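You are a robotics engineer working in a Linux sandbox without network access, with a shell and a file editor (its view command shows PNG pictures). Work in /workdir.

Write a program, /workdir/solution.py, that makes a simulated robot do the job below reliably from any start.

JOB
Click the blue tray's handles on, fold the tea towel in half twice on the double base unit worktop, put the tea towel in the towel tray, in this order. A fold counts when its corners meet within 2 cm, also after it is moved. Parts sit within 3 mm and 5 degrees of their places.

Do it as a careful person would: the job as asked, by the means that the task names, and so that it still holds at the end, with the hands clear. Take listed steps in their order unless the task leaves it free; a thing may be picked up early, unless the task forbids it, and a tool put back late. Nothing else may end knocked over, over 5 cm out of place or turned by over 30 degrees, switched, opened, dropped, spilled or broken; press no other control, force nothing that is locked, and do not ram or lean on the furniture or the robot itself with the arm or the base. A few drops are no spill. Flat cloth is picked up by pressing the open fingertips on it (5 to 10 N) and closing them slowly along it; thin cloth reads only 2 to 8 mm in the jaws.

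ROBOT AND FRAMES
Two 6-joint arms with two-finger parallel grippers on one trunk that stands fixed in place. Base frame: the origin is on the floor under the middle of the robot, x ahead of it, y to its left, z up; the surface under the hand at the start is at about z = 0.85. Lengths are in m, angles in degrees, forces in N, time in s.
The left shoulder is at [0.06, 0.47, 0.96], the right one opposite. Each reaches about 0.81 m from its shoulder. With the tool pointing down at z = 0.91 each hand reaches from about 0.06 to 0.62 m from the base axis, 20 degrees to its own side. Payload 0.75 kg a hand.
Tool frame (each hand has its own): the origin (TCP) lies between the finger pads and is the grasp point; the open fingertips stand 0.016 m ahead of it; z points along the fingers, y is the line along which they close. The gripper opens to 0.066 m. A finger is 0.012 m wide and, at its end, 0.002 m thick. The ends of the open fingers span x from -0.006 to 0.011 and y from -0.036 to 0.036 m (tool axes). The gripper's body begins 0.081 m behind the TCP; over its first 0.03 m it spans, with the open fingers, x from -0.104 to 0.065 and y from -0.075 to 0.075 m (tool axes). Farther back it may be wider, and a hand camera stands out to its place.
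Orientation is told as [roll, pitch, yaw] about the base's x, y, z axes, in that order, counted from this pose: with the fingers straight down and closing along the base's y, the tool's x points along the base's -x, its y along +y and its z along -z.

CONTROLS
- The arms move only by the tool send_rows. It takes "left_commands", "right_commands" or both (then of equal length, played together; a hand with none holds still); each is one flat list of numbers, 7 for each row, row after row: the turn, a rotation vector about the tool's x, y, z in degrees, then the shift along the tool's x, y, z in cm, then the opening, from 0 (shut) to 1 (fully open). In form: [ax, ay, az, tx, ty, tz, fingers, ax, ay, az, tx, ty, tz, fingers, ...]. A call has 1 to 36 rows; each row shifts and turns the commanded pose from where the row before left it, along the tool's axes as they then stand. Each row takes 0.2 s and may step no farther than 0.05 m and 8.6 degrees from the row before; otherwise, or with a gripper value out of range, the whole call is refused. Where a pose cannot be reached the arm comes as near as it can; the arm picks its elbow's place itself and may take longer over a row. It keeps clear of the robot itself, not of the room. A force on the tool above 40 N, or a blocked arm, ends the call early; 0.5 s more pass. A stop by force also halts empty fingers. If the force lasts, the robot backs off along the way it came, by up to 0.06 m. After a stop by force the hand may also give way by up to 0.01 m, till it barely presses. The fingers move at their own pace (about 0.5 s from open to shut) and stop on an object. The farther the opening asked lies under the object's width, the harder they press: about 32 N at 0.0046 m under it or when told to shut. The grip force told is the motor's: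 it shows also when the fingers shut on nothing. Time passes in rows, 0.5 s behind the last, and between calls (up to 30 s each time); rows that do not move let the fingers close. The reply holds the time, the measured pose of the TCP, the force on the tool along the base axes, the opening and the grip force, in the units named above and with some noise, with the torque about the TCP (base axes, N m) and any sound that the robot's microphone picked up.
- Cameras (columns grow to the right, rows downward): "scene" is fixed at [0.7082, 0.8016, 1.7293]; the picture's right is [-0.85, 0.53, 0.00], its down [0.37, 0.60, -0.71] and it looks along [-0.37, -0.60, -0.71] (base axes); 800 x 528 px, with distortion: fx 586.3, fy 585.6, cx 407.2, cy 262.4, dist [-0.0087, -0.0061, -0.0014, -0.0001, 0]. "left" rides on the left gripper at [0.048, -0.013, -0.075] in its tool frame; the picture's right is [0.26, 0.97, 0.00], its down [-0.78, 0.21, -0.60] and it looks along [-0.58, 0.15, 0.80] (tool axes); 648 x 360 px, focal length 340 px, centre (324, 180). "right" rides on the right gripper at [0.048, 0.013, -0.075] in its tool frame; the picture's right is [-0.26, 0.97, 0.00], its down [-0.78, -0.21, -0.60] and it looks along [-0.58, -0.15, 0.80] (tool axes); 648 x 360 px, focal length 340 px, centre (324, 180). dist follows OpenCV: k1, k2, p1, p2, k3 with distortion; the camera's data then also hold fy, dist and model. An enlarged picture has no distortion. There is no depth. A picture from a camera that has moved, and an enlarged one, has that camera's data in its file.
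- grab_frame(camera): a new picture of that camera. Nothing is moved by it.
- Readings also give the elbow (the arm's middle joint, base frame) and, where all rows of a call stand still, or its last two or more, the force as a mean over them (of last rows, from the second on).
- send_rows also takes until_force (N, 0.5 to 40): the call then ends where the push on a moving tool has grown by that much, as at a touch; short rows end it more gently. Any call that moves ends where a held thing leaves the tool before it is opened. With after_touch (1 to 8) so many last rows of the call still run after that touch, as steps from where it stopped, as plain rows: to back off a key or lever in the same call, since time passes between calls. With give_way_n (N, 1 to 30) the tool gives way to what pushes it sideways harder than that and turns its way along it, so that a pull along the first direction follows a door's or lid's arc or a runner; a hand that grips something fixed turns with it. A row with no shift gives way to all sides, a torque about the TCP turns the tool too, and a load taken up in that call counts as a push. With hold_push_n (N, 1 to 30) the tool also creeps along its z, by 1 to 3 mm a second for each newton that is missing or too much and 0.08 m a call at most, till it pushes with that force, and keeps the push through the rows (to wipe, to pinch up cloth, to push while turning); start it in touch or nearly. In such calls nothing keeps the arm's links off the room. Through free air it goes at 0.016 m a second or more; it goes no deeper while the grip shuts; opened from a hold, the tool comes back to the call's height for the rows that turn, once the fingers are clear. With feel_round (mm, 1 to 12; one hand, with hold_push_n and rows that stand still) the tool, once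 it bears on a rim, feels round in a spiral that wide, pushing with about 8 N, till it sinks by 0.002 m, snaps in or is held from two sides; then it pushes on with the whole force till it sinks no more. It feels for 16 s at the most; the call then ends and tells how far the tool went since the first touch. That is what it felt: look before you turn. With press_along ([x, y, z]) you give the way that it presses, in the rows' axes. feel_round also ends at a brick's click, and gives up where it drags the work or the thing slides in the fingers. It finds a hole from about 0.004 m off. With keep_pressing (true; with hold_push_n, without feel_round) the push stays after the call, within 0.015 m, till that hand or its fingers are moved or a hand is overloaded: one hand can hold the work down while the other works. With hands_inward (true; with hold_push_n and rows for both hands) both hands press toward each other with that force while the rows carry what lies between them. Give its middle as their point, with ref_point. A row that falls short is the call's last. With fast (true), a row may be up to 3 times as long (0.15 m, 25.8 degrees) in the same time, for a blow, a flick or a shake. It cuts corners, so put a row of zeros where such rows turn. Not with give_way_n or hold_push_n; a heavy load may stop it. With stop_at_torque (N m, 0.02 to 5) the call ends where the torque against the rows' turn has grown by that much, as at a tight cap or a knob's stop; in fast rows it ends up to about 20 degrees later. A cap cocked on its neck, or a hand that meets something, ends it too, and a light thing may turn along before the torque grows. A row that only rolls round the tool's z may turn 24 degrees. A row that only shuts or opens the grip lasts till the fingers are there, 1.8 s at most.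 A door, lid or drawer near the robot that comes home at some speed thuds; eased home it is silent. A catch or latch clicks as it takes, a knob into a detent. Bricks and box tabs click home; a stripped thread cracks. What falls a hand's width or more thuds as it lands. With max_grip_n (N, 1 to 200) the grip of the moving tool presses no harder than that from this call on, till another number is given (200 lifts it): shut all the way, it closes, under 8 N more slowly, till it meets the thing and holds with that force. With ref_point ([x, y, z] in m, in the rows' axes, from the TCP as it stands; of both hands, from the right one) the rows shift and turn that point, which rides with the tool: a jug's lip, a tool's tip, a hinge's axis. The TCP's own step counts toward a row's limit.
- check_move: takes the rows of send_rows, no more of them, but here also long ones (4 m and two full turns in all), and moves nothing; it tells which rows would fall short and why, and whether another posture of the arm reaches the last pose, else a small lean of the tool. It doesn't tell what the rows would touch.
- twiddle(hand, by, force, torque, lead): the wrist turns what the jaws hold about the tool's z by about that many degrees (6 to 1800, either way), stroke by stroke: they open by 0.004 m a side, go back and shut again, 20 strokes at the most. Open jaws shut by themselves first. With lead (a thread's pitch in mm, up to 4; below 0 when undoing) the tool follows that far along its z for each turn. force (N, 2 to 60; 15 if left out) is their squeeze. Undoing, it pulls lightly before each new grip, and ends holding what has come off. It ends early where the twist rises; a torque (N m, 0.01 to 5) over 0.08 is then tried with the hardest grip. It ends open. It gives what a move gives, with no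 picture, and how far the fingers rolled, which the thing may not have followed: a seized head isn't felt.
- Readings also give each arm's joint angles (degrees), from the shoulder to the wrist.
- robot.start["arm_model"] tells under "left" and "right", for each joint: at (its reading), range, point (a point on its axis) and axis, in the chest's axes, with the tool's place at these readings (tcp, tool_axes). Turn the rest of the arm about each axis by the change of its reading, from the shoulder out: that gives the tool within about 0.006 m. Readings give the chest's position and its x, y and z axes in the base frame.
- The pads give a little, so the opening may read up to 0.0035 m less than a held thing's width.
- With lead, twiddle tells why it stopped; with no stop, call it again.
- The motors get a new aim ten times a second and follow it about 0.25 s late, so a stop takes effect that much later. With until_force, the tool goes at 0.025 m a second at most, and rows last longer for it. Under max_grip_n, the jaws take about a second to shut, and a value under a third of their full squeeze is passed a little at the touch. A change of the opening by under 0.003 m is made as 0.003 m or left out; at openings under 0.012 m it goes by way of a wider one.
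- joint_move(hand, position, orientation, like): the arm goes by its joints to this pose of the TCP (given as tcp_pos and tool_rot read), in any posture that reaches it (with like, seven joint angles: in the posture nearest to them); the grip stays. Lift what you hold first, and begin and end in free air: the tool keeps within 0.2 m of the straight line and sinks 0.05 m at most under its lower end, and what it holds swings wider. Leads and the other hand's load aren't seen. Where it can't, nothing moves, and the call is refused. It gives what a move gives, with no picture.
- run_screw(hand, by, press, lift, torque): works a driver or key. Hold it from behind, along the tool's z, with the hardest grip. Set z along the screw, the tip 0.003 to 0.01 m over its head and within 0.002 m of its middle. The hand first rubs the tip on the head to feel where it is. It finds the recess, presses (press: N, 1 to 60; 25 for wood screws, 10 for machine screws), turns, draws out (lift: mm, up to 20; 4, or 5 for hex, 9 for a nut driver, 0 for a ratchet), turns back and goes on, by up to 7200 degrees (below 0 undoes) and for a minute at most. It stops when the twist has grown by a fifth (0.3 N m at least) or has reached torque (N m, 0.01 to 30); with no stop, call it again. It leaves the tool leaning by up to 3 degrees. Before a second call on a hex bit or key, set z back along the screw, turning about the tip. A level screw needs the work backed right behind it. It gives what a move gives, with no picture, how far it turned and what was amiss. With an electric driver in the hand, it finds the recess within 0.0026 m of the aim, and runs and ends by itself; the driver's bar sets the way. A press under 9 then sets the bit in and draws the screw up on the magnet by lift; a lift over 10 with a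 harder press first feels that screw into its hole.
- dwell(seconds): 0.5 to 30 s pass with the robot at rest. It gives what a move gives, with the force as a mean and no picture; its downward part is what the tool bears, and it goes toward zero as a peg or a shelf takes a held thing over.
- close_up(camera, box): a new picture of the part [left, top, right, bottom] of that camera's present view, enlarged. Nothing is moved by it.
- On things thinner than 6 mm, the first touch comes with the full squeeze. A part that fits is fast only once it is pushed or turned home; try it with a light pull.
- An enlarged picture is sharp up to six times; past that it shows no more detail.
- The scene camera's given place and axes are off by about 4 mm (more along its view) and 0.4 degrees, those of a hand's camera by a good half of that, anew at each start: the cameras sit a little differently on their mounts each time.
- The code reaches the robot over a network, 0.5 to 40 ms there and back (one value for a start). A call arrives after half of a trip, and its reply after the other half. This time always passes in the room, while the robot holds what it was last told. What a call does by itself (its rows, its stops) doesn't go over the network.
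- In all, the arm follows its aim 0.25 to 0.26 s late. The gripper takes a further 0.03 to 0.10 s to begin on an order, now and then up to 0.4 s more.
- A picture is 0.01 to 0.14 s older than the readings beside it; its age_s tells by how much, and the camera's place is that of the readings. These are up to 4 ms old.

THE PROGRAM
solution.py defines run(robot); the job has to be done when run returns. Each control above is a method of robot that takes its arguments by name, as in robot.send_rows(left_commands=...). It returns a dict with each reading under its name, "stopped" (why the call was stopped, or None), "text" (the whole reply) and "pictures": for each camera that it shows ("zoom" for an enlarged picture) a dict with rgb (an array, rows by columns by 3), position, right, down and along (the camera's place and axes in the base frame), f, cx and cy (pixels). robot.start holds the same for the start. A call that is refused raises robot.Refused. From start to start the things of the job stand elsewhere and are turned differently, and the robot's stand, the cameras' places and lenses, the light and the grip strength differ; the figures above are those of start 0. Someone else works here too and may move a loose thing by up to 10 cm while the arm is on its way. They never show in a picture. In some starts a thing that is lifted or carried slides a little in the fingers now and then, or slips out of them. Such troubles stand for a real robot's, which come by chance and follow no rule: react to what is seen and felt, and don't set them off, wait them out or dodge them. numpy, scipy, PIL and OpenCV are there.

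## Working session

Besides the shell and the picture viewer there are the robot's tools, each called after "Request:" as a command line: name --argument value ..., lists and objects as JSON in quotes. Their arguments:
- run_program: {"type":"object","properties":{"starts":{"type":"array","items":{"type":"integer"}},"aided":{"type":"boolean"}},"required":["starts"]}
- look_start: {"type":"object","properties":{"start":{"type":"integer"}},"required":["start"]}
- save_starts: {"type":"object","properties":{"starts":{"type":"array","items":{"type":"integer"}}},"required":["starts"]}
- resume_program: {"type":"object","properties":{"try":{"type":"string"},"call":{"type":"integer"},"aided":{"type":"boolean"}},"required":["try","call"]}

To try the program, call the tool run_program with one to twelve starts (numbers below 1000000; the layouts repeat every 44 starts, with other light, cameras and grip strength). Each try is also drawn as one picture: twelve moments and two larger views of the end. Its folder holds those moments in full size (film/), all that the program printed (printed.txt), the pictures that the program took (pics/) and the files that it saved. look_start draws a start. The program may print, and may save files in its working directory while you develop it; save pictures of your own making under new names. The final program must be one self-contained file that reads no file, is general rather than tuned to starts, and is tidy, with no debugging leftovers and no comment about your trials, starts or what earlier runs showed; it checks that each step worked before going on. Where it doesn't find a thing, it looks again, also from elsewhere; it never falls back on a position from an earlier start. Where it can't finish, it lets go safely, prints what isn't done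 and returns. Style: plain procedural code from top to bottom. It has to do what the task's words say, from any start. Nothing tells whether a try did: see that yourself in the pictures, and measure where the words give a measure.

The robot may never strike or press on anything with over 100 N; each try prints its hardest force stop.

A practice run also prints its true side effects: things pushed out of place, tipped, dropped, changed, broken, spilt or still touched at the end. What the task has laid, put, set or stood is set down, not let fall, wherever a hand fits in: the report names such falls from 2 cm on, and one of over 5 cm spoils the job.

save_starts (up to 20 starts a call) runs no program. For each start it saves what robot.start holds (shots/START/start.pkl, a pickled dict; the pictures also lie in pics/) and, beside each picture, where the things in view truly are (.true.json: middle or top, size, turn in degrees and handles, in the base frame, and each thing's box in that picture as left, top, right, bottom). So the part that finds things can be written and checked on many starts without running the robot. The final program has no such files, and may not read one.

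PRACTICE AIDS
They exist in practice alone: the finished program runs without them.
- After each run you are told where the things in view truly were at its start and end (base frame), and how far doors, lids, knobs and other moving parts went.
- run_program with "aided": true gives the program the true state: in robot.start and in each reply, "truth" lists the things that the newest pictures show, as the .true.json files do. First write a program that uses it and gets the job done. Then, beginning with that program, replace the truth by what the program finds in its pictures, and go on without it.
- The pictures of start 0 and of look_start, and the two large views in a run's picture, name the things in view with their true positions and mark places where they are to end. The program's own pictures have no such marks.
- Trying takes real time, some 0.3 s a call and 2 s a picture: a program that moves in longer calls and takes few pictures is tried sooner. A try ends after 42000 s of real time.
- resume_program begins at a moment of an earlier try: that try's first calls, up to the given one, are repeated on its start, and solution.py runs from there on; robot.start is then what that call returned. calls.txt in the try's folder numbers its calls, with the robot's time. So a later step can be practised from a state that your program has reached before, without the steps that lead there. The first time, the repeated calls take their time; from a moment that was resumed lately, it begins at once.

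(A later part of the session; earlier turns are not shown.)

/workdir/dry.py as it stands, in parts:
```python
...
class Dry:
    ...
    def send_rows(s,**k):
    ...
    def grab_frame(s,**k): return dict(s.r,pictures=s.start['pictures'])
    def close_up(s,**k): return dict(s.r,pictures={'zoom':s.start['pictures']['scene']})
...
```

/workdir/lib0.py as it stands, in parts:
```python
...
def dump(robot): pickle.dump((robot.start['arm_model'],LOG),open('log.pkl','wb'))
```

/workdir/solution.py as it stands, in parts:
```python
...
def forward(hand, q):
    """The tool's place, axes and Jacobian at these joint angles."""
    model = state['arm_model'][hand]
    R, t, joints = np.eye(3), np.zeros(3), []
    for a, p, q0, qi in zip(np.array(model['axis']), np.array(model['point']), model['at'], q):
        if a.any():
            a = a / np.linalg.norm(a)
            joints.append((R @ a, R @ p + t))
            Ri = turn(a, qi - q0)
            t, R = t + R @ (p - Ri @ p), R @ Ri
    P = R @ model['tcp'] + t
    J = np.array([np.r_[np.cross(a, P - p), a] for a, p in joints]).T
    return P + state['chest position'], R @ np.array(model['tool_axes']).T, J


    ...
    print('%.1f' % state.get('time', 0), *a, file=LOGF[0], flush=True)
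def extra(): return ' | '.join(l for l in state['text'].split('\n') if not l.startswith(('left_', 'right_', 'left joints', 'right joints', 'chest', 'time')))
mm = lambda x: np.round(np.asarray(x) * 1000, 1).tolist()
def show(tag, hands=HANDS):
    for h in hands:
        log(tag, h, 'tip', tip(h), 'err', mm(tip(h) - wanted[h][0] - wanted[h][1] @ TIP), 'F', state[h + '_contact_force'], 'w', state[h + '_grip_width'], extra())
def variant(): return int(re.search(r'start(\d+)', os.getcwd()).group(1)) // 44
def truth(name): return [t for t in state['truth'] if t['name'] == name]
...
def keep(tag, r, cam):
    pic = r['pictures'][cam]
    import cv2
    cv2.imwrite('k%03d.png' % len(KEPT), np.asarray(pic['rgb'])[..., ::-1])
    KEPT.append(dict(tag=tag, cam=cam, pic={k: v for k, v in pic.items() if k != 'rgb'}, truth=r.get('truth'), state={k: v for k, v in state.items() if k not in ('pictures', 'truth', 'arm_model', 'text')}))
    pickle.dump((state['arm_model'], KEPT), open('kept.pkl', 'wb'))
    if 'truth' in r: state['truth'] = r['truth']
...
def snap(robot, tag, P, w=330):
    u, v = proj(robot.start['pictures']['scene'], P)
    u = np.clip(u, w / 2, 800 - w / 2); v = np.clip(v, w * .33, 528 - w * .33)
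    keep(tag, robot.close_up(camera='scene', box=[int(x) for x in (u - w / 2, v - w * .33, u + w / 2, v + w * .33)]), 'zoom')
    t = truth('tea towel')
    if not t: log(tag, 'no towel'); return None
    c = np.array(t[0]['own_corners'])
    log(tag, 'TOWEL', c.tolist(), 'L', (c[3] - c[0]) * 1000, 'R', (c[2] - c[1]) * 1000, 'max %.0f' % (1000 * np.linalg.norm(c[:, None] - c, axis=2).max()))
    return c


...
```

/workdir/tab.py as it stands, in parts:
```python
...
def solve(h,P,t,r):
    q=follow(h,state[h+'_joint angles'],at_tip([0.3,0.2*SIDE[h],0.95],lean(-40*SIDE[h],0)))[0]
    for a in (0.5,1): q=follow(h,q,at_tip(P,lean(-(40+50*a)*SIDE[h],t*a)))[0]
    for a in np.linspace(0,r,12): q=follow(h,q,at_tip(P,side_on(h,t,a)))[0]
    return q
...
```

```bash
cd /workdir; mkdir -p src; cat > src/a_arm.py <<'EOF'
import cv2
import numpy as np
from scipy.interpolate import CubicSpline
from scipy.ndimage import map_coordinates
from scipy.optimize import least_squares
from scipy.spatial.transform import Rotation as Rot

HANDS = ('left', 'right')
SIDE = {'left': 1, 'right': -1}
TOP = 0.85
X, Y, UP = np.eye(3)
DOWN = np.diag([-1., 1., -1.])
TIP = np.array([0.004, 0., 0.0155])
FINGER_EDGE = 0.0085
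JAW = 0.066
SHOULDER = {'left': np.array([0.06, 0.47, 0.96]), 'right': np.array([0.06, -0.47, 0.96])}
REACH = 0.575
MOVING = [0, 1, 3, 4, 5, 6]
STIFF = np.array([200., 330., 250., 60., 80., 20.])
FRICTION = np.radians([0.18, 0.42, 0.38, 0.18, 0.22, 0.28])
# How far the joints' zeros, the arm's foot and the tool may be from what the readings assume.
DOUBT = np.r_[np.radians([1, 0.8, 0.8, 2.2, 1.5, 2]), 0.012, 0.012, 0.003, 0.001, 0.001, 0.004, 0.005, 0.005, 0.005]

state, aim, wanted, opening, drag, droop, flaws, mount = {}, {}, {}, {}, {}, {}, {}, {}


# ---------------------------------------------------------------- geometry

def turn(axis, degrees):
    return Rot.from_rotvec(np.asarray(axis, float) * np.radians(degrees)).as_matrix()


def angle(A, B):
    return np.degrees(Rot.from_matrix(A.T @ B).magnitude())


def unit(v):
    v = v * [1, 1, 0]
    return v / np.linalg.norm(v)


def flat(p):
    return np.r_[p[:2], TOP]


def heading(v):
    return np.degrees(np.arctan2(v[1], v[0]))


def way(degrees):
    return turn(UP, degrees)[:, 0]


def wrap(degrees, period=360):
    return (degrees + period / 2) % period - period / 2


def lean(yaw, tilt):
    """Tool axes with level jaws, the fingers tilted from straight down toward the heading yaw."""
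    return turn(UP, yaw) @ turn(Y, -tilt) @ DOWN


def twist(start, end):
    return np.r_[end[0] - start[0], Rot.from_matrix(end[1] @ start[1].T).as_rotvec()]


def twisted(start, by):
    return start[0] + by[:3], Rot.from_rotvec(by[3:]).as_matrix() @ start[1]


def within(frame, inner):
    return frame[0] + frame[1] @ inner[0], frame[1] @ inner[1]


def relative(frame, outer):
    return frame[1].T @ (outer[0] - frame[0]), frame[1].T @ outer[1]


def at_tip(point, R):
    return np.asarray(point, float) - R @ TIP, R


# ---------------------------------------------------------------- arms

def begin(robot):
    state.update(robot.start)
    for hand in HANDS:
        drag[hand], droop[hand], flaws[hand] = np.zeros(6), np.zeros(6), np.zeros(len(DOUBT))
        aim[hand] = wanted[hand] = reading(hand)
        opening[hand] = min(1., width(hand) / JAW + 0.01)
        mount[hand] = relative(reading(hand), eye(state['pictures'][hand]))


def width(hand):
    return state[hand + '_grip_width']


def joints(hand):
    return np.array(state[hand + '_joint angles'], float)


def reading(hand):
    return np.array(state[hand + '_tcp_pos']), Rot.from_euler('xyz', state[hand + '_tool_rot'], degrees=True).as_matrix() @ DOWN


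def forward(hand, q):
    """The tool's pose as it would be read at these joint angles, and the Jacobian."""
    model = state['arm_model'][hand]
    R, t, axes = np.eye(3), np.zeros(3), []
    for a, p, q0, qi in zip(np.array(model['axis']), np.array(model['point']), model['at'], q):
        if a.any():
            a = a / np.linalg.norm(a)
            axes.append((R @ a, R @ p + t))
            Ri = turn(a, qi - q0)
            t, R = t + R @ (p - Ri @ p), R @ Ri
    P = R @ model['tcp'] + t
    J = np.array([np.r_[np.cross(a, P - p), a] for a, p in axes]).T
    return (P + state['chest position'], R @ np.array(model['tool_axes']).T), J


def effects(read, J):
    """How each of the arm's flaws shifts and turns the tool."""
    return np.hstack([J, np.eye(6, 3), np.kron(np.eye(2), read[1])])


def pose(hand):
    """Where the tool truly is."""
    return twisted(reading(hand), effects(*forward(hand, joints(hand))) @ flaws[hand])


def tip(hand):
    p, R = pose(hand)
    return p + R @ TIP


def reaching(hand, point, R):
    """The pose with the fingertips at the point, leaning outward as far as the arm's length asks."""
    shoulder = SHOULDER[hand] + flaws[hand][6:9]
    axis = unit(np.cross(point - shoulder, UP))
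    leaning = Rot.from_rotvec(np.outer(np.radians(np.arange(0, 60, 0.25)), axis)).as_matrix() @ R
    fits = np.linalg.norm(point - (0.216 + flaws[hand][11]) * leaning[:, :, 2] - shoulder, axis=1) < REACH
    return at_tip(point, leaning[fits.argmax() if fits.any() else -1])


def follow(hand, q, goal):
    """The joint angles near q that truly put the tool at the goal, with the pose read there and the Jacobian."""
    q, weight = q.copy(), np.array([1, 1, 1, 0.2, 0.2, 0.2])
    for _ in range(30):
        read, J = forward(hand, q)
        miss, A = twist(twisted(read, effects(read, J) @ flaws[hand]), goal) * weight, J * weight[:, None]
        if np.linalg.norm(miss) < 3e-5:
            break
        step = np.linalg.solve(A.T @ A + 1e-4 * np.eye(6), A.T @ miss)
        q[MOVING] += np.degrees(step * min(1, 0.3 / np.abs(step).max()))
    return q, read, J


def pressed(hand, goal, force):
    """The goal that makes the soft arm press straight down with this force."""
    J = forward(hand, joints(hand))[1]
    return twisted(goal, (J / STIFF) @ J.T @ [0, 0, -force, 0, 0, 0])


def send(robot, aims, **options):
    """aims: for each hand one (place, axes, opening) a row. Tells whether all rows ran."""
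    count = max(len(path) for path in aims.values())
    for first in range(0, count, 36):
        rows = {}
        for hand, path in aims.items():
            rows[hand + '_commands'] = numbers = []
            for i in range(first, min(count, first + 36)):
                p, R, g = path[min(i, len(path) - 1)]
                shift, spin = relative(aim[hand], (p, R))
                numbers += [float(v) for v in np.r_[Rot.from_matrix(spin).as_rotvec(degrees=True), shift * 100, g]]
                aim[hand], opening[hand] = (p, R), g
        state.update(robot.send_rows(**rows, **options))
        if state['stopped'] or 'out of reach' in state['text']:
            log('   STOP', extra())  #DEV
            for hand in aims:
                aim[hand], wanted[hand] = reading(hand), pose(hand)
            return False
    return True


def rows_for(start, end, step, swing):
    return int(np.ceil(max(np.linalg.norm(end[0] - start[0]) / step, angle(start[1], end[1]) / swing, 1) - 1e-6))


def between(start, end, count):
    by = twist(start, end)
    return [(*twisted(start, by * s), start[2] + (end[2] - start[2]) * s) for s in np.arange(1, count + 1) / count]


def play(robot, paths, touching=False, **options):
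    """Take the hands along their paths, the aim leading by the joints' friction and the arm's droop."""
    aims = {}
    for hand, path in paths.items():
        q = follow(hand, joints(hand), wanted[hand] if touching else pose(hand))[0]
        aims[hand], last = [], aim[hand]
        for p, R, g in path:
            before = q
            q, read, J = follow(hand, q, (p, R))
            drag[hand] = np.clip(drag[hand] + (q - before)[MOVING] / 0.1, -1, 1)
            ahead = twisted(read, droop[hand] + J @ (FRICTION * drag[hand]))
            aims[hand] += between((*last, g), (*ahead, g), rows_for(last, ahead, 0.049, 8.5))
            last = ahead
        wanted[hand] = path[-1][:2]
    done = send(robot, aims, **options)
    if done and not touching:
        for hand in paths:
            droop[hand] = twist(reading(hand), aim[hand]) - forward(hand, joints(hand))[1] @ (FRICTION * drag[hand])
    return done


def move(robot, *legs, step=0.036, **options):
    """Each leg gives, by hand, (place, axes) or (place, axes, opening); the hands go together."""
    hands = [hand for hand in HANDS if any(hand in leg for leg in legs)]
    paths = {hand: [(*wanted[hand], opening[hand])] for hand in hands}
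    for leg in legs:
        ends = {hand: (*leg[hand], paths[hand][-1][2])[:3] if hand in leg else paths[hand][-1] for hand in hands}
        count = max(rows_for(paths[hand][-1], ends[hand], step, 6.8) for hand in hands)
        for hand in hands:
            paths[hand] += between(paths[hand][-1], ends[hand], count)
    return play(robot, {hand: path[1:] for hand, path in paths.items()}, **options)


def jaws(robot, hands, gap, rows=3, **options):
    return send(robot, {hand: [(*aim[hand], gap / JAW)] * rows for hand in hands}, **options)


def shifted(hands, by):
    return {hand: reaching(hand, wanted[hand][0] + wanted[hand][1] @ TIP + by, wanted[hand][1]) for hand in hands}


def park(robot):
    """Raise both hands and draw them back out of the scene camera's view of the work."""
    high = {hand: reaching(hand, np.r_[tip(hand)[:2], max(tip(hand)[2], TOP + 0.17)], wanted[hand][1]) for hand in HANDS}
    move(robot, high, {'left': at_tip([0.2, 0.27, 1.08], lean(-50, 0)), 'right': at_tip([0.22, -0.5, 1.1], lean(10, 0))})
EOF
cat > src/b_see.py <<'EOF'


# ---------------------------------------------------------------- pictures

def eye(picture):
    return np.array(picture['position']), Rot.from_matrix(np.transpose([picture['right'], picture['down'], picture['along']])).as_matrix()


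def project(picture, points, camera):
    d = (np.asarray(points) - camera[0]) @ camera[1]
    return d[..., :2] / np.maximum(d[..., 2:], 1e-3) * picture['f'] + [picture['cx'] - 0.5, picture['cy'] - 0.5]


def rays(picture, pixels):
    return np.c_[(pixels + 0.5 - [picture['cx'], picture['cy']]) / picture['f'], np.ones(len(pixels))]


def hand_view(robot, hand):
    reply = robot.grab_frame(camera=hand)
    keep(TAG[0], reply, hand)  #DEV
    return reply['pictures'][hand], within(pose(hand), mount[hand])


def scene_view(robot, middle, radius):
    """An enlarged picture of what lies within the radius."""
    whole = robot.start['pictures']['scene']
    height, breadth = whole['rgb'].shape[:2]
    ring = project(whole, [flat(middle) + radius * way(a) + z * UP for a in range(0, 360, 30) for z in (0, 0.04)], eye(whole))
    box = np.clip([ring.min(0), ring.max(0)], [[0, 0], [40, 40]], [[breadth - 40, height - 40], [breadth, height]])
    reply = robot.close_up(camera='scene', box=[int(v) for v in box.ravel()])
    keep(TAG[0], reply, 'zoom')  #DEV
    return reply['pictures']['zoom'], eye(reply['pictures']['zoom'])


def colours(picture):
    """How blue each pixel is beside the picture's white, and how light."""
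    rgb = cv2.GaussianBlur(picture['rgb'].astype(np.float32), (0, 0), 0.8)
    blue, light = (rgb[..., 2] - rgb[..., 0]) / (rgb[..., 2] + rgb[..., 0] + 30), rgb.max(2)
    pale = (light > 60) & (np.abs(blue) < 0.15)
    return blue - (np.median(blue[pale]) if pale.any() else 0), light


def finger_mount(hand, pictures):
    """The hand camera's pose on the tool, corrected by where it sees the open fingertips."""
    light = cv2.GaussianBlur(np.max([picture['rgb'].max(2) for picture in pictures], 0), (0, 0), 0.7)
    (place, axes), ends, seen = mount[hand], [], []
    for y, pointing in ((-SIDE[hand] * JAW / 2, [SIDE[hand], -1]), (SIDE[hand] * JAW / 2, [-0.2 * SIDE[hand], -1])):
        ends.append([FINGER_EDGE, y, TIP[2]])
        left, top = np.int32(project(pictures[0], ends[-1], mount[hand])) - 45
        window = light[top:top + 90, left:left + 90]
        dark = np.argwhere(window <= np.mean(np.percentile(window, [5, 60])))[:, ::-1]
        seen.append(dark[np.argsort(dark @ pointing)[-2:]].mean(0) + [left, top])
    fit = least_squares(lambda shift: np.r_[(project(pictures[0], ends, (place + shift / 1000, axes)) - seen).ravel(), shift / 4], np.zeros(3))
    return (place + fit.x / 1000, axes) if fit.cost < 25 else (place, axes)


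# ---------------------------------------------------------------- seeing the towel
# A layer is the pose of the towel's flat cut, mirrored where the cloth is folded over.
# In the cut, x runs from the near to the far edge and y from the right to the left edge.

NEAR_LEFT, NEAR_RIGHT, FAR_RIGHT, FAR_LEFT = CORNERS = np.array([[-0.15, 0.19], [-0.15, -0.1735], [0.15, -0.19], [0.15, 0.1735]])
BOWS = CubicSpline(np.linspace(0, 1, 11), np.transpose([
    [0, 0, 11, 21, 18, 14, 14, 13, 3, -4, 0], [0, 8, 11, 12, 19, 22, 14, 3, 1, 4, 0],
    [0, -7, -12, -12, -10, -10, -14, -18, -16, -9, 0], [0, 1, 3, -1, -8, -14, -12, -6, -1, 0, 0]]) / 1000)
STRIPES = [(u - 0.0152, u + 0.0152, 0, 1) for u in (0.087, 0.147, 0.856, 0.916)] + [(0, 1, v - 0.0075, v + 0.0075) for v in (0.093, 0.911)]
GRAIN, SPAN = 0.0005, 0.3
PLY = 0.002


def cloth(u, v):
    """The cut's point at u (0 left to 1 right) and v (0 near to 1 far)."""
    u, v = np.broadcast_arrays(u, v)
    plain = np.stack([(1 - u) * (1 - v), u * (1 - v), u * v, (1 - u) * v], -1) @ CORNERS
    return plain + np.stack([(1 - v) * BOWS(u)[..., 0] + v * BOWS(u)[..., 1], (1 - u) * BOWS(v)[..., 2] + u * BOWS(v)[..., 3]], -1)


def border(u0, u1, v0, v1):
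    u, v = np.linspace(u0, u1, 40), np.linspace(v0, v1, 40)
    return np.vstack([cloth(u, v0), cloth(u1, v), cloth(u[::-1], v1), cloth(u0, v[::-1])])


def stripe_map():
    """For each spot of the cut its distance from the blue stripes, below 0 within them."""
    size = int(2 * SPAN / GRAIN)
    blue = np.zeros((size, size), np.uint8)
    for stripe in STRIPES:
        cv2.fillPoly(blue, [np.int32(np.round((border(*stripe)[:, ::-1] + SPAN) / GRAIN * 16))], 1, shift=4)
    signed = cv2.distanceTransform(1 - blue, cv2.DIST_L2, 5) - cv2.distanceTransform(blue, cv2.DIST_L2, 5)
    return cv2.GaussianBlur(signed, (0, 0), 1) * GRAIN


PATTERN = stripe_map()


def off_stripes(spots, order=1):
    return map_coordinates(PATTERN, np.moveaxis((spots + SPAN) / GRAIN, -1, 0), order=order, mode='nearest')


def on(layer, spots):
    """Where spots of the cut lie in the room."""
    return layer[0] + np.asarray(spots) @ layer[1][:, :2].T


def spot_of(layer, point):
    return (point - layer[0]) @ layer[1][:, :2]


def stripe_marks(picture):
    """Pixels within blue, pixels that are pale, and pixels on a border of blue to pale."""
    blue, light = colours(picture)
    is_blue = np.uint8((blue > 0.13) & (light > 30))
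    pale = np.uint8((blue < 0.07) & (light > 48))
    ring = np.ones((3, 3), np.uint8)
    rim = (is_blue > cv2.erode(is_blue, ring)) & (cv2.dilate(pale, ring, iterations=3) > 0) & (cv2.dilate(np.uint8(light < 40), ring, iterations=2) == 0)
    rows, columns = np.nonzero(rim)
    slope = np.stack(np.gradient(blue)[::-1], -1)[rows, columns]
    steep = np.maximum(np.linalg.norm(slope, axis=1), 0.02)
    edge = np.c_[columns, rows] - slope / steep[:, None] * np.clip((blue[rows, columns] - 0.16) / steep, -1, 1)[:, None]
    return np.argwhere(is_blue)[:, ::-1], np.argwhere(pale[::2, ::2])[:, ::-1] * 2, edge


def match_stripes(picture, camera, layer, pivot, shown, spread):
    """Shift and turn the camera about the pivot, by about the spread, till the stripes fit the layer.

    shown tells which spots of the cut to go by. Gives the camera's pose and the share of the stripes' borders that fits."""
    riding = relative((pivot, np.eye(3)), camera)

    def moved(change):
        return within(twisted((pivot, np.eye(3)), change * spread), riding)

    def spots(directions, change):
        p, R = relative(layer, moved(change))
        d = directions @ R.T
        return p[:2] + d[:, :2] * (p[2] / np.maximum(-d[:, 2], 0.02))[:, None]

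    def pick(pixels, change, margin, count):
        directions = rays(picture, pixels)
        at = spots(directions, change)
        directions = directions[shown(at) & (np.abs(at) < CORNERS[0] + 0.025 + margin).all(1)]
        return directions[::len(directions) // count + 1]

    blue, pale, edge = stripe_marks(picture)
    wide = 2.5 * spread[0]
    blue, pale = pick(blue, np.zeros(6), wide / 2, 400), pick(pale, np.zeros(6), wide / 2, 700)
    if len(blue) < 30 or len(pale) < 30:
        return camera, 0.
    grid = np.linspace(-2.5, 2.5, 2 * int(wide / 0.004) + 3)
    shifts = np.stack(np.meshgrid(grid, grid), -1).reshape(-1, 2)
    slid = (shifts * spread[:2] @ layer[1][:2, :2])[:, None]
    guesses = []
    for rise in (-1.4, -0.7, 0, 0.7, 1.4) if spread[2] > 0.0025 else (0,):
        for spin in np.linspace(-2, 2, 2 * int(spread[5] / 0.02) + 3):
            change = np.array([0, 0, rise, 0, 0, spin])
            cost = np.clip(off_stripes(spots(blue, change) + slid, 0) / 0.006, 0, 1).mean(1)
            cost += 3 * np.clip(-off_stripes(spots(pale, change) + slid, 0) / 0.003, 0, 1).mean(1)
            cost += 0.01 * ((shifts ** 2).sum(1) + change @ change)
            guesses.append((cost.min(), np.r_[shifts[cost.argmin()], change[2:]]))
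    best = (-np.inf, camera, 0.)
    for _, change in sorted(guesses, key=lambda guess: guess[0])[:3]:
        for tolerance in (4, 2, 1):
            marks = pick(edge, change, 0, 700)
            if len(marks) < 40:
                break
            blur = 0.0008 + 2 * np.linalg.norm(spots(marks + [0, 1 / picture['f'], 0], change) - spots(marks, change), axis=1)

            def misfit(change):
                miss = off_stripes(spots(marks, change)) / blur / tolerance
                return np.r_[np.sign(miss) * np.sqrt(np.log1p(miss ** 2) * 100 / len(marks)), change]

            change = least_squares(misfit, change, max_nfev=25).x
        else:
            share = np.mean(np.abs(off_stripes(spots(marks, change))) < 1.5 * blur)
            merit = share - 0.01 * change @ change - 3 * np.mean(off_stripes(spots(pale, change)) < -0.002)
            best = max(best, (merit, moved(change), share), key=lambda fit: fit[0])
    return best[1:]


def locate(view, layer, focus, shown, shift, spin, height=0.):
    """The layer, moved to where the view shows its stripes, and the share of them that fits."""
    picture, camera = view
    spread = np.array([shift, shift, height + 1e-5, 8 * height + 1e-5, 8 * height + 1e-5, np.radians(spin)])
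    fitted, share = match_stripes(picture, camera, layer, on(layer, focus), shown, spread)
    seen = within(camera, relative(fitted, layer))
    axes = turn(UP, heading(seen[1][:, 0]) - heading(layer[1][:, 0])) @ layer[1]
    dev_draw(picture, fitted, layer, shown, share)  #DEV
    return (on(seen, focus) - axes[:, :2] @ focus, axes), share


def around(focus, radius):
    return lambda spots: np.linalg.norm(spots - focus, axis=1) < radius


def everywhere(spots):
    return np.ones(len(spots), bool)


def near_half(spots):
    return spots[:, 0] < -0.02
EOF
cat > src/c_fold.py <<'EOF'


# ---------------------------------------------------------------- calibration

def side_on(hand, tilt, roll, yaw=0):
    """Tool axes with the jaws along the heading yaw, the fingers tilted inward and rolled forward."""
    return turn(UP, yaw) @ turn(Y, -roll) @ lean(-90 * SIDE[hand], tilt)


def calibrate(robot, towel):
    """Learn the arms' flaws from how the hand cameras see the flat towel."""
    def over(x, y, z, tilts, roll):
        return {hand: (*reaching(hand, flat(towel[0]) + [x, y * SIDE[hand], z], side_on(hand, tilts[hand], roll)), 1.) for hand in HANDS}

    first, second = FIRST_TILT, {hand: 25 for hand in HANDS}
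    start = {hand: (*reaching(hand, flat(towel[0]) + [-0.12, 0.12 * SIDE[hand], 0.14], lean(-50 * SIDE[hand], 0)), 1.) for hand in HANDS}
    tour = [[start], [over(-0.13, 0.135, 0.09, first, 0)], [over(-0.16, 0.135, 0.13, first, 45), over(-0.16, 0.135, 0.06, first, 45)],
            [over(-0.16, 0.11, 0.06, second, 45)], [over(-0.14, 0.11, 0.15, second, 45), over(0, 0.12, 0.14, first, 0)],
            [over(0.1, 0.135, 0.045, first, 0)], [over(0.1, 0.11, 0.045, second, 0)]]
    looks = {hand: [] for hand in HANDS}
    for legs in tour:
        move(robot, *legs)
        for hand in HANDS:
            looks[hand].append((hand_view(robot, hand)[0], reading(hand), forward(hand, joints(hand))[1]))
    weight = 1 / np.r_[[0.0015] * 3, np.radians([0.6] * 3)]
    for hand in HANDS:
        mount[hand] = finger_mount(hand, [picture for picture, _, _ in looks[hand]])
        for spread in ([0.012, 0.012, 0.007, 0.05, 0.05, 0.05], [0.004, 0.004, 0.003, 0.02, 0.02, 0.02]):
            A, b = [np.diag(1 / DOUBT)], [np.zeros(len(DOUBT))]
            for picture, read, J in looks[hand]:
                guess = twisted(read, effects(read, J) @ flaws[hand])
                camera, share = match_stripes(picture, within(guess, mount[hand]), towel, guess[0], everywhere, np.array(spread))
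                seen = twist(read, within(camera, relative(mount[hand], (np.zeros(3), np.eye(3)))))
                log('   cal', hand, round(share, 2), mm(seen[:3]), mm(seen[:3] - twist(read, guess)[:3]))  #DEV
                if share > 0.65:
                    A.append(effects(read, J) * weight[:, None])
                    b.append(seen * weight)
                    if spread[0] > 0.01:
                        flaws[hand] = np.linalg.lstsq(np.vstack(A), np.concatenate(b), rcond=None)[0]
            flaws[hand] = np.linalg.lstsq(np.vstack(A), np.concatenate(b), rcond=None)[0]
        wanted[hand] = pose(hand)
        if len(A) < 5:
            return False
    return True


# ---------------------------------------------------------------- handling the cloth

FIRST_TILT = {'left': 0, 'right': 18}
SECOND_TILT = {'left': 32, 'right': 32}
SCOOP_ROLL = 45
OVERHANG = 0.02


def slide(robot, layer, spots, goal):
    """Press a fingertip of each hand on its spot of the layer and slide the cloth till the layer lies at the goal."""
    spin = wrap(heading(goal[1][:, 0]) - heading(layer[1][:, 0]))
    pivot = np.mean(list(spots.values()), 0)
    start, end = flat(on(layer, pivot)), flat(on(goal, pivot))

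    def leg(s, z, force=0):
        poses = {}
        for hand, spot in spots.items():
            point = start + (end - start) * np.sin(s * np.pi / 2) + turn(UP, spin * s) @ (flat(on(layer, spot)) - start)
            out = unit(point - SHOULDER[hand])
            axes = turn(np.cross(out, UP), 20) @ lean(heading(out) + spin * (s - 0.5), 0)
            poses[hand] = (*pressed(hand, reaching(hand, point + z * UP, axes), force), 0.)
        return poses

    move(robot, leg(0, 0.12), leg(0, 0.025))
    move(robot, leg(0, 0.003, 5), step=0.012, touching=True)
    missed = {hand: flat(tip(hand)) - flat(on(layer, spot)) for hand, spot in spots.items()}
    show('pressed')  #DEV
    count = 3 + int(max(np.linalg.norm(on(goal, spot) - on(layer, spot)) for spot in spots.values()) / 0.015)
    move(robot, *[leg(s, 0.003, 5) for s in np.linspace(0, 1, count)[1:]], touching=True)
    for _ in range(2):
        short = {hand: flat(on(goal, spot)) + turn(UP, spin) @ missed[hand] - flat(tip(hand)) for hand, spot in spots.items()}
        log('   short', mm(short['left']), mm(short['right']))  #DEV
        if max(np.linalg.norm(v) for v in short.values()) > 0.003:
            move(robot, {hand: (wanted[hand][0] + short[hand], wanted[hand][1]) for hand in spots}, touching=True)
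    here = {hand: pose(hand) for hand in spots}
    move(robot, here, *[{hand: reaching(hand, tip(hand) + z * UP, here[hand][1]) for hand in spots} for z in (0.01, 0.04)], step=0.015)


def scoop_pose(hand, point, tilt, x, z, gap):
    """The pose with the lower fingertip so far ahead of and above the point."""
    return (*at_tip(point + [x, 0, z] + turn(Y, -SCOOP_ROLL) @ X * gap / 2, side_on(hand, tilt, SCOOP_ROLL)), gap / JAW)


def face_edge(robot, points, tilts):
    """Bring the open hands before the points on the worktop's edge."""
    move(robot, *[{hand: scoop_pose(hand, point + wide * SIDE[hand] * Y, tilts[hand], -0.04, z, JAW) for hand, point in points.items()}
                  for z, wide in ((0.13, 0.02), (0.012, 0))])


def scoop(robot, points, tilts):
    """Pass the lower fingers under the overhanging cloth and shut the jaws on it. Tells whether all hold it."""
    def leg(x, z, gap):
        return {hand: scoop_pose(hand, point, tilts[hand], x, z, gap) for hand, point in points.items()}

    move(robot, leg(-0.04, -0.022, JAW), leg(-0.012, -0.024, JAW), step=0.02)
    show('under')  #DEV
    move(robot, leg(-0.006, -0.012, JAW), leg(-0.004, 0.002, JAW), step=0.008)
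    show('lifted')  #DEV
    gaps = [JAW, 0.058, 0.05, 0.042, 0.034, 0.026, 0.019, 0.013, 0.013]
    paths = {hand: [(*leg(-0.003, 0.005, gap)[hand][:2], before / JAW) for before, gap in zip(gaps, gaps[1:])] for hand in points}
    if not play(robot, paths):
        move(robot, leg(-0.003, 0.005, 0.013))
    show('narrow')  #DEV
    jaws(robot, points, 0, 5, max_grip_n=25)
    show('shut')  #DEV
    return all(0.0006 < width(hand) < 0.011 for hand in points)


def mirror(a, b):
    """The reflection that lays a on b."""
    n = unit(b - a)
    return n * (n @ (a + b)), np.eye(3) - 2 * np.outer(n, n)


def first_crease(towel):
    """The reflection that brings both near corners as close to the far ones as the skew cut allows."""
    n = towel[1] @ way(CREASE_SLANT)
    return mirror(towel[0] - n, towel[0] + n)


CREASE_SLANT = -1.9


def arc(starts, goals, tilts, yaw, s, z, roll):
    return {hand: reaching(hand, flat(starts[hand] + s * (goals[hand] - starts[hand])) + z * UP, side_on(hand, tilts[hand], roll, yaw * s)) for hand in starts}


def carry_over(robot, starts, goals, tilts, yaw):
    """Take the held edge over the rest of the cloth, to a little short of its goal."""
    length = np.mean([np.linalg.norm(flat(goals[hand]) - flat(starts[hand])) for hand in starts])
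    path = [(0.04, 0.09, 45), (0.2, 0.24, 42), (0.3, 0.33, 30), (0.4, 0.42, 14), (0.5, 0.46, 0), (0.62, 0.41, 0), (0.78, 0.25, 0), (1 - 0.03 / length, 0.04 / length, 0)]
    return move(robot, *[arc(starts, goals, tilts, yaw, s, z * length, roll) for s, z, roll in path], step=0.022)


def lay_down(robot, goals, tilts, yaw, floor):
    """Set the held edge down, let go and smooth the ends that were in the jaws."""
    ahead = way(yaw)

    def leg(x, z, gap):
        return {hand: (*reaching(hand, flat(goal) + (x + gap / 2) * ahead + (floor + z) * UP, side_on(hand, tilts[hand], 0, yaw)), gap / JAW) for hand, goal in goals.items()}

    move(robot, leg(-0.012, P['h'] + 0.014, 0), step=0.01)
    move(robot, leg(0, P['h'], 0), step=0.006)
    show('down')  #DEV
    DEV['rel'] = {hand: tip(hand) for hand in goals}; DEV['down'] = look_truth(robot, 'down')  #DEV
    jaws(robot, goals, 0.014, 4)
    DEV['open'] = look_truth(robot, 'open')  #DEV
    move(robot, leg(0, P['wipe'], 0.014), leg(0.03, P['wipe'], 0.014), step=0.008)
    show('wiped')  #DEV
    move(robot, shifted(goals, 0.04 * UP))


def crease_yaw(crease):
    """How far a fold turns the jaws that took the cloth at the worktop's edge."""
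    return heading(-crease[1] @ X)


def fold_once(robot, towel, edge):
    own, far = {'left': NEAR_LEFT, 'right': NEAR_RIGHT}, {'left': FAR_LEFT, 'right': FAR_RIGHT}

    def takes(layers):
        return {hand: np.array([edge, on(layers[hand], own[hand])[1] - 0.015 * SIDE[hand], TOP]) for hand in HANDS}

    face_edge(robot, takes({hand: towel for hand in HANDS}), FIRST_TILT)
    ends = {}
    for hand in HANDS:
        TAG[0] = 'take1'  #DEV
        ends[hand], share = locate(hand_view(robot, hand), towel, own[hand], around(own[hand], 0.12), 0.006, 2, 0.002)
        log('LOOK take1', hand, round(share, 2), 'vs scene', mm(on(ends[hand], own[hand]) - on(towel, own[hand])), 'vs truth', mm(on(ends[hand], own[hand]) - true_corners()[HANDS.index(hand)]))  #DEV
    held = scoop(robot, takes(ends), FIRST_TILT)
    grips = {hand: spot_of(ends[hand], tip(hand)) for hand in HANDS}
    c = look_truth(robot, 'scooped')  #DEV
    for i, hand in enumerate(HANDS): log('TAB1', hand, 'expected', mm(own[hand] - grips[hand]), 'true (x y z tool)', mm((c[i] - tip(hand)) @ pose(hand)[1]))  #DEV
    starts = {hand: tip(hand) for hand in HANDS}
    crease = first_crease(towel)
    goals = {hand: on(within(crease, towel), grips[hand]) for hand in HANDS}
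    carry_over(robot, starts, goals, FIRST_TILT, crease_yaw(crease))
    c1 = look_truth(robot, 'hover1')  #DEV
    lows = {}
    for hand in HANDS:
        TAG[0] = 'land1'  #DEV
        before = spot_of(towel, tip(hand))[0] + 0.004
        lows[hand], share = locate(hand_view(robot, hand), towel, far[hand], lambda spots: around(far[hand], 0.2)(spots) & (spots[:, 0] > before), 0.005, 2, 0.001)
        log('LOOK land1', hand, round(share, 2), 'moved', mm(on(lows[hand], far[hand]) - on(towel, far[hand])), 'vs truth', mm(on(lows[hand], far[hand]) - c1[3 - HANDS.index(hand)]))  #DEV
        goals[hand] = goals[hand] + on(lows[hand], far[hand]) - on(towel, far[hand]) - P['short'] * X
        goals[hand] += P['pull'] * (on(towel, far[hand]) - on(within(crease, towel), own[hand]))
    lay_down(robot, goals, FIRST_TILT, crease_yaw(crease), 0.002)
    park(robot)
    c2 = look_truth(robot, 'fold1')  #DEV
    for i, hand in enumerate(HANDS):  #DEV
        log('RES1', hand, 'miss', mm(c2[i] - c2[3 - i]), 'landing', mm(c2[i] - DEV['rel'][hand] - within(crease, towel)[1][:, :2] @ (own[hand] - grips[hand]))[:2], 'at open', mm(c2[i] - DEV['open'][i]), 'hand', mm(DEV['rel'][hand] - goals[hand]), 'low moved', mm(c1[3 - i] - c[3 - i])[:2], mm(c2[3 - i] - c1[3 - i])[:2])  #DEV
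    top = within(crease, towel)
    return (top[0] + PLY * UP, top[1]), {hand: on(lows[hand], far[hand]) for hand in HANDS}


def strip_goal(top, crease_end, edge, y):
    """The upper layer, turned so that the strip points away from the robot with its right end over the worktop's edge."""
    across = top[1][:, :2] @ (crease_end - NEAR_RIGHT)
    axes = turn(UP, P['across'] - heading(across)) @ top[1]
    corner = np.array([edge - P['over2'], y - 0.075, top[0][2]])
    return corner - axes[:, :2] @ NEAR_RIGHT, axes


def fold_again(robot, top, under, edge):
    crease_end = cloth(1, 0.49)
    inward = {'right': NEAR_RIGHT + [0.013, 0], 'left': crease_end - [0.014, 0]}

    def takes(layers):
        return {hand: np.array([edge, on(layers[hand], inward[hand])[1], TOP]) for hand in HANDS}

    TAG[0] = 'far2'  #DEV
    end, share = locate(scene_view(robot, on(top, NEAR_LEFT + [0.04, -0.04]), 0.13), top, NEAR_LEFT, lambda spots: around(NEAR_LEFT, 0.11)(spots) & near_half(spots), 0.008, 4)
    c = true_corners(); log('LOOK far2', round(share, 2), 'vs rigid', mm(on(end, NEAR_LEFT) - on(top, NEAR_LEFT)), 'vs truth', mm(on(end, NEAR_LEFT) - c[0]), 'under', mm(on(end, under['left']) - c[3]))  #DEV
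    face_edge(robot, takes({hand: top for hand in HANDS}), SECOND_TILT)
    TAG[0] = 'take2'  #DEV
    ends = {}
    for hand in HANDS:
        ends[hand], share = locate(hand_view(robot, hand), top, inward[hand], lambda spots: around(inward[hand], 0.12)(spots) & near_half(spots), 0.006, 3, 0.003)
        log('LOOK take2', hand, round(share, 2), 'vs scene', mm(on(ends[hand], inward[hand]) - on(top, inward[hand])), 'vs truth', mm(on(ends[hand], NEAR_RIGHT) - c[1]), 'under', mm(on(ends[hand], under['right']) - c[2]))  #DEV
    held = scoop(robot, takes(ends), SECOND_TILT)
    starts = {hand: tip(hand) for hand in HANDS}
    c0 = look_truth(robot, 'scooped2')  #DEV
    log('TAB2 expected', mm(on(ends['right'], NEAR_RIGHT) - tip('right')), mm(on(ends['right'], under['right']) - tip('right')), 'true (tool)', mm((c0[1:3] - tip('right')) @ pose('right')[1]))  #DEV
    pair, target = on(ends['right'], (NEAR_RIGHT + under['right']) / 2), on(end, (NEAR_LEFT + under['left']) / 2)
    crease = mirror(pair, target)
    goals = {hand: crease[0] + crease[1] @ starts[hand] for hand in HANDS}
    carry_over(robot, starts, goals, SECOND_TILT, crease_yaw(crease))
    c1 = look_truth(robot, 'hover2')  #DEV
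    TAG[0] = 'land2'  #DEV
    before = spot_of(end, tip('right'))[1] + 0.004
    shifts = []
    for hand in HANDS:
        seen, share = locate(hand_view(robot, hand), end, NEAR_LEFT, lambda spots: around(NEAR_LEFT, 0.14)(spots) & near_half(spots) & (spots[:, 1] > before), 0.008, 3, 0.002)
        log('LOOK land2', hand, round(share, 2), 'moved', mm(on(seen, NEAR_LEFT) - on(end, NEAR_LEFT)), 'vs truth', mm(on(seen, NEAR_LEFT) - c1[0]))  #DEV
    shift = c1[0] - c[0]  #DEV
    goals = {hand: goal + shift - P['short'] * X for hand, goal in goals.items()}
    lay_down(robot, goals, SECOND_TILT, crease_yaw(crease), 0.005)
    park(robot)
    c2 = look_truth(robot, 'fold2')  #DEV
    log('RES2 max %.0f' % (1000 * np.linalg.norm(c2[:, None] - c2, axis=2).max()), mm(c2 - c2.mean(0)), 'miss', mm(c2[1:3].mean(0) - c2[[0, 3]].mean(0)))  #DEV
    log('RES2 landing', mm(c2[1:3].mean(0) - DEV['rel']['right'] - crease[1] @ (pair - starts['right']))[:2], 'at open', mm((c2 - DEV['open'])[1:3]), 'hand', mm(DEV['rel']['right'] - goals['right']), 'low moved', mm((c1 - c)[[0, 3], :2]), mm((c2 - c1)[[0, 3], :2]))  #DEV
EOF
cat > src/z_dev.py <<'EOF'


# ---- dev helpers
import os, re, pickle
LOGF, KEPT, TAG, DEV, P = [], [], ['start'], {}, {}
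def log(*a):
    if not LOGF: LOGF.append(open('log.txt', 'w'))
    np.set_printoptions(precision=4, suppress=True, linewidth=200)
    print('%.1f' % state.get('time', 0), *a, file=LOGF[0], flush=True)
def extra(): return ' | '.join(l for l in state['text'].split('\n') if not l.startswith(('left_', 'right_', 'left joints', 'right joints', 'chest', 'time')))
def mm(x): return np.round(np.asarray(x) * 1000).astype(int).tolist()
def show(tag, hands=HANDS):
    log('  ', tag, *['%s err %s F %s w %.4f' % (h[0], mm(tip(h) - wanted[h][0] - wanted[h][1] @ TIP), np.round(state[h + '_contact_force']).astype(int).tolist(), width(h)) for h in hands], extra())
def variant(): return int(re.search(r'start(\d+)', os.getcwd()).group(1)) // 44
def truth(name): return [t for t in state.get('truth', []) if t['name'] == name]
def keep(tag, r, cam):
    pic = r['pictures'][cam]
    cv2.imwrite('k%03d_%s_%s.png' % (len(KEPT), tag, cam[0]), np.asarray(pic['rgb'])[..., ::-1])
    camera = eye(pic) if cam == 'zoom' else within(pose(cam), mount[cam])
    KEPT.append(dict(tag=tag, cam=cam, camera=camera, pic={k: v for k, v in pic.items() if k != 'rgb'}, truth=r.get('truth'), flaws=dict(flaws), mount=dict(mount), offset=DEV.get('offset'), state={k: v for k, v in state.items() if k not in ('pictures', 'truth', 'arm_model', 'text')}))
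    pickle.dump((state['arm_model'], KEPT), open('kept.pkl', 'wb'))
    if r.get('truth'): state['truth'] = r['truth'] + [t for t in state.get('truth', []) if t['name'] not in {u['name'] for u in r['truth']}]
def true_corners():
    t = truth('tea towel')
    return np.array(t[0]['own_corners']) + DEV.get('offset', 0) if t else np.zeros((4, 3))
def look_truth(robot, tag):
    if 'truth' not in state: return np.zeros((4, 3))
    TAG[0] = tag; scene_view(robot, true_corners().mean(0), 0.26)
    return true_corners()
def dev_draw(pic, camera, layer, shown, share):
    im = np.array(pic['rgb'][..., ::-1])
    for st in STRIPES + [(0, 1, 0, 1)]:
        b = border(*st); W = on(layer, b); ok = shown(b)
        for p, u, k in zip(W, project(pic, W, camera), ok):
            if (p - camera[0]) @ camera[1][:, 2] > 0.02 and np.abs(u).max() < 3000: cv2.circle(im, (int(round(u[0])), int(round(u[1]))), 1, (0, 0, 255) if k else (0, 200, 255), -1)
    cv2.putText(im, '%.2f' % share, (5, im.shape[0] - 8), 0, 0.7, (0, 255, 0), 2)
    cv2.imwrite('f%03d_%s.jpg' % (len(KEPT) - 1, TAG[0]), im)
EOF
cat > src/y_run.py <<'EOF'


def true_layer(c):
    m = c[:, :2].mean(0); H = CORNERS.T @ (c[:, :2] - m)
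    return np.r_[m, TOP + PLY], turn(UP, np.degrees(np.arctan2(H[0, 1] - H[1, 0], H[0, 0] + H[1, 1])))


def run(robot):
    begin(robot); v = variant()
    P.update(h=(0.004, 0.010)[v % 2], wipe=(0.006, 0.011)[v // 2 % 2], short=0.003, pull=(0, 0.5)[v // 4 % 2], across=93, over2=0.016)
    log('P', P)
    park(robot)
    towel = true_layer(true_corners())
    towel, share = locate(scene_view(robot, towel[0], 0.28), towel, np.zeros(2), everywhere, 0.01, 1.5)
    DEV['offset'] = (towel[0] - true_layer(true_corners())[0]) * [1, 1, 0]
    edge = truth('double base unit worktop')[0]['top'][0] - 0.34 + DEV['offset'][0]
    log('offset', mm(DEV['offset']), share)
    TAG[0] = 'cal'
    log('calibrated', calibrate(robot, towel))
    right = on(towel, NEAR_RIGHT)[1]
    goal = np.array([edge - OVERHANG + 0.15, towel[0][1], TOP + PLY]), np.eye(3)
    for attempt in range(3):
        slide(robot, towel, {'left': NEAR_LEFT + [0.055, -0.06], 'right': NEAR_RIGHT + [0.055, 0.05]}, goal)
        park(robot); TAG[0] = 'slid'
        towel, share = locate(scene_view(robot, goal[0], 0.28), goal, np.zeros(2), everywhere, 0.008, 2)
        over = edge - on(towel, CORNERS[:2])[:, 0]
        log('SLID', round(share, 2), mm(over), 'true', mm(edge - true_corners()[:2, 0]), 'z', mm(true_corners()[:2, 2] - TOP))
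        if np.abs(over - OVERHANG).max() < 0.005: break
    top, lows = fold_once(robot, towel, edge)
    TAG[0] = 'strip'
    view = scene_view(robot, on(top, [-0.075, 0]), 0.24)
    top, share = locate(view, top, np.array([-0.1, 0]), near_half, 0.008, 2)
    under = {}
    for i, hand in enumerate(HANDS):
        end, share = locate(view, top, CORNERS[i], lambda spots: around(CORNERS[i], 0.1)(spots) & near_half(spots), 0.005, 3)
        under[hand] = spot_of(end, lows[hand])
        log('LOOK strip', hand, round(share, 2), 'vs rigid', mm(on(end, CORNERS[i]) - on(top, CORNERS[i])), 'vs truth', mm(on(end, CORNERS[i]) - true_corners()[i]))
    goal = strip_goal(top, cloth(1, 0.49), edge, max(0, right + 0.085))
    for attempt in range(3):
        slide(robot, top, {'left': np.array([-0.1, 0.09]), 'right': np.array([-0.05, -0.125])}, goal)
        park(robot); TAG[0] = 'turned'
        view = scene_view(robot, on(goal, [-0.075, 0]), 0.24)
        top, share = locate(view, goal, np.array([-0.1, 0]), near_half, 0.012, 4)
        top, share2 = locate(view, top, np.array([-0.075, -0.17]), lambda spots: near_half(spots) & (spots[:, 1] < -0.06), 0.005, 3)
        ends = np.array([NEAR_RIGHT, cloth(1, 0.49)]); c = true_corners()
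        log('TURNED', round(share, 2), round(share2, 2), 'off', mm(on(top, ends) - on(goal, ends)), 'true over', mm(edge - c[1:3, 0]), 'z', mm(c[1:3, 2] - TOP), 'pairs', mm(c[0] - c[3]), mm(c[1] - c[2]))
        if np.abs((on(top, ends) - on(goal, ends))[:, 0]).max() < 0.005: break
    fold_again(robot, top, under, edge)
EOF
cat > mk.sh <<'EOF'
#!/bin/bash
cd /workdir; cat src/a_arm.py src/b_see.py src/c_fold.py $(ls src/[d-x]_*.py 2>/dev/null) src/z_dev.py ${1:-src/y_run.py} > solution.py
EOF
chmod +x mk.sh; ./mk.sh; python3 - <<'EOF'
exec(open('/workdir/solution.py').read())
for a in (-3,-2.4,-1.9,-1.3,0,1.3,1.9,2.4):
    t=(np.zeros(3),np.eye(3)); n=way(a); m=within(mirror(-n,n),t)
    print(a,mm(on(m,NEAR_LEFT)-on(t,FAR_LEFT)),mm(on(m,NEAR_RIGHT)-on(t,FAR_RIGHT)))
print(cloth(1,0.49),cloth(0,0.5))
EOF
```

```text
-3 [19, 0, 0] [-19, 2, 0]
-2.4 [15, 3, 0] [-15, 5, 0]
-1.9 [12, 6, 0] [-12, 7, 0]
-1.3 [8, 9, 0] [-8, 10, 0]
0 [0, 17, 0] [0, 17, 0]
1.3 [-9, 23, 0] [8, 23, 0]
1.9 [-13, 26, 0] [11, 27, 0]
2.4 [-16, 28, 0] [14, 30, 0]
[-0.003      -0.19529515] [0.      0.17175]
```

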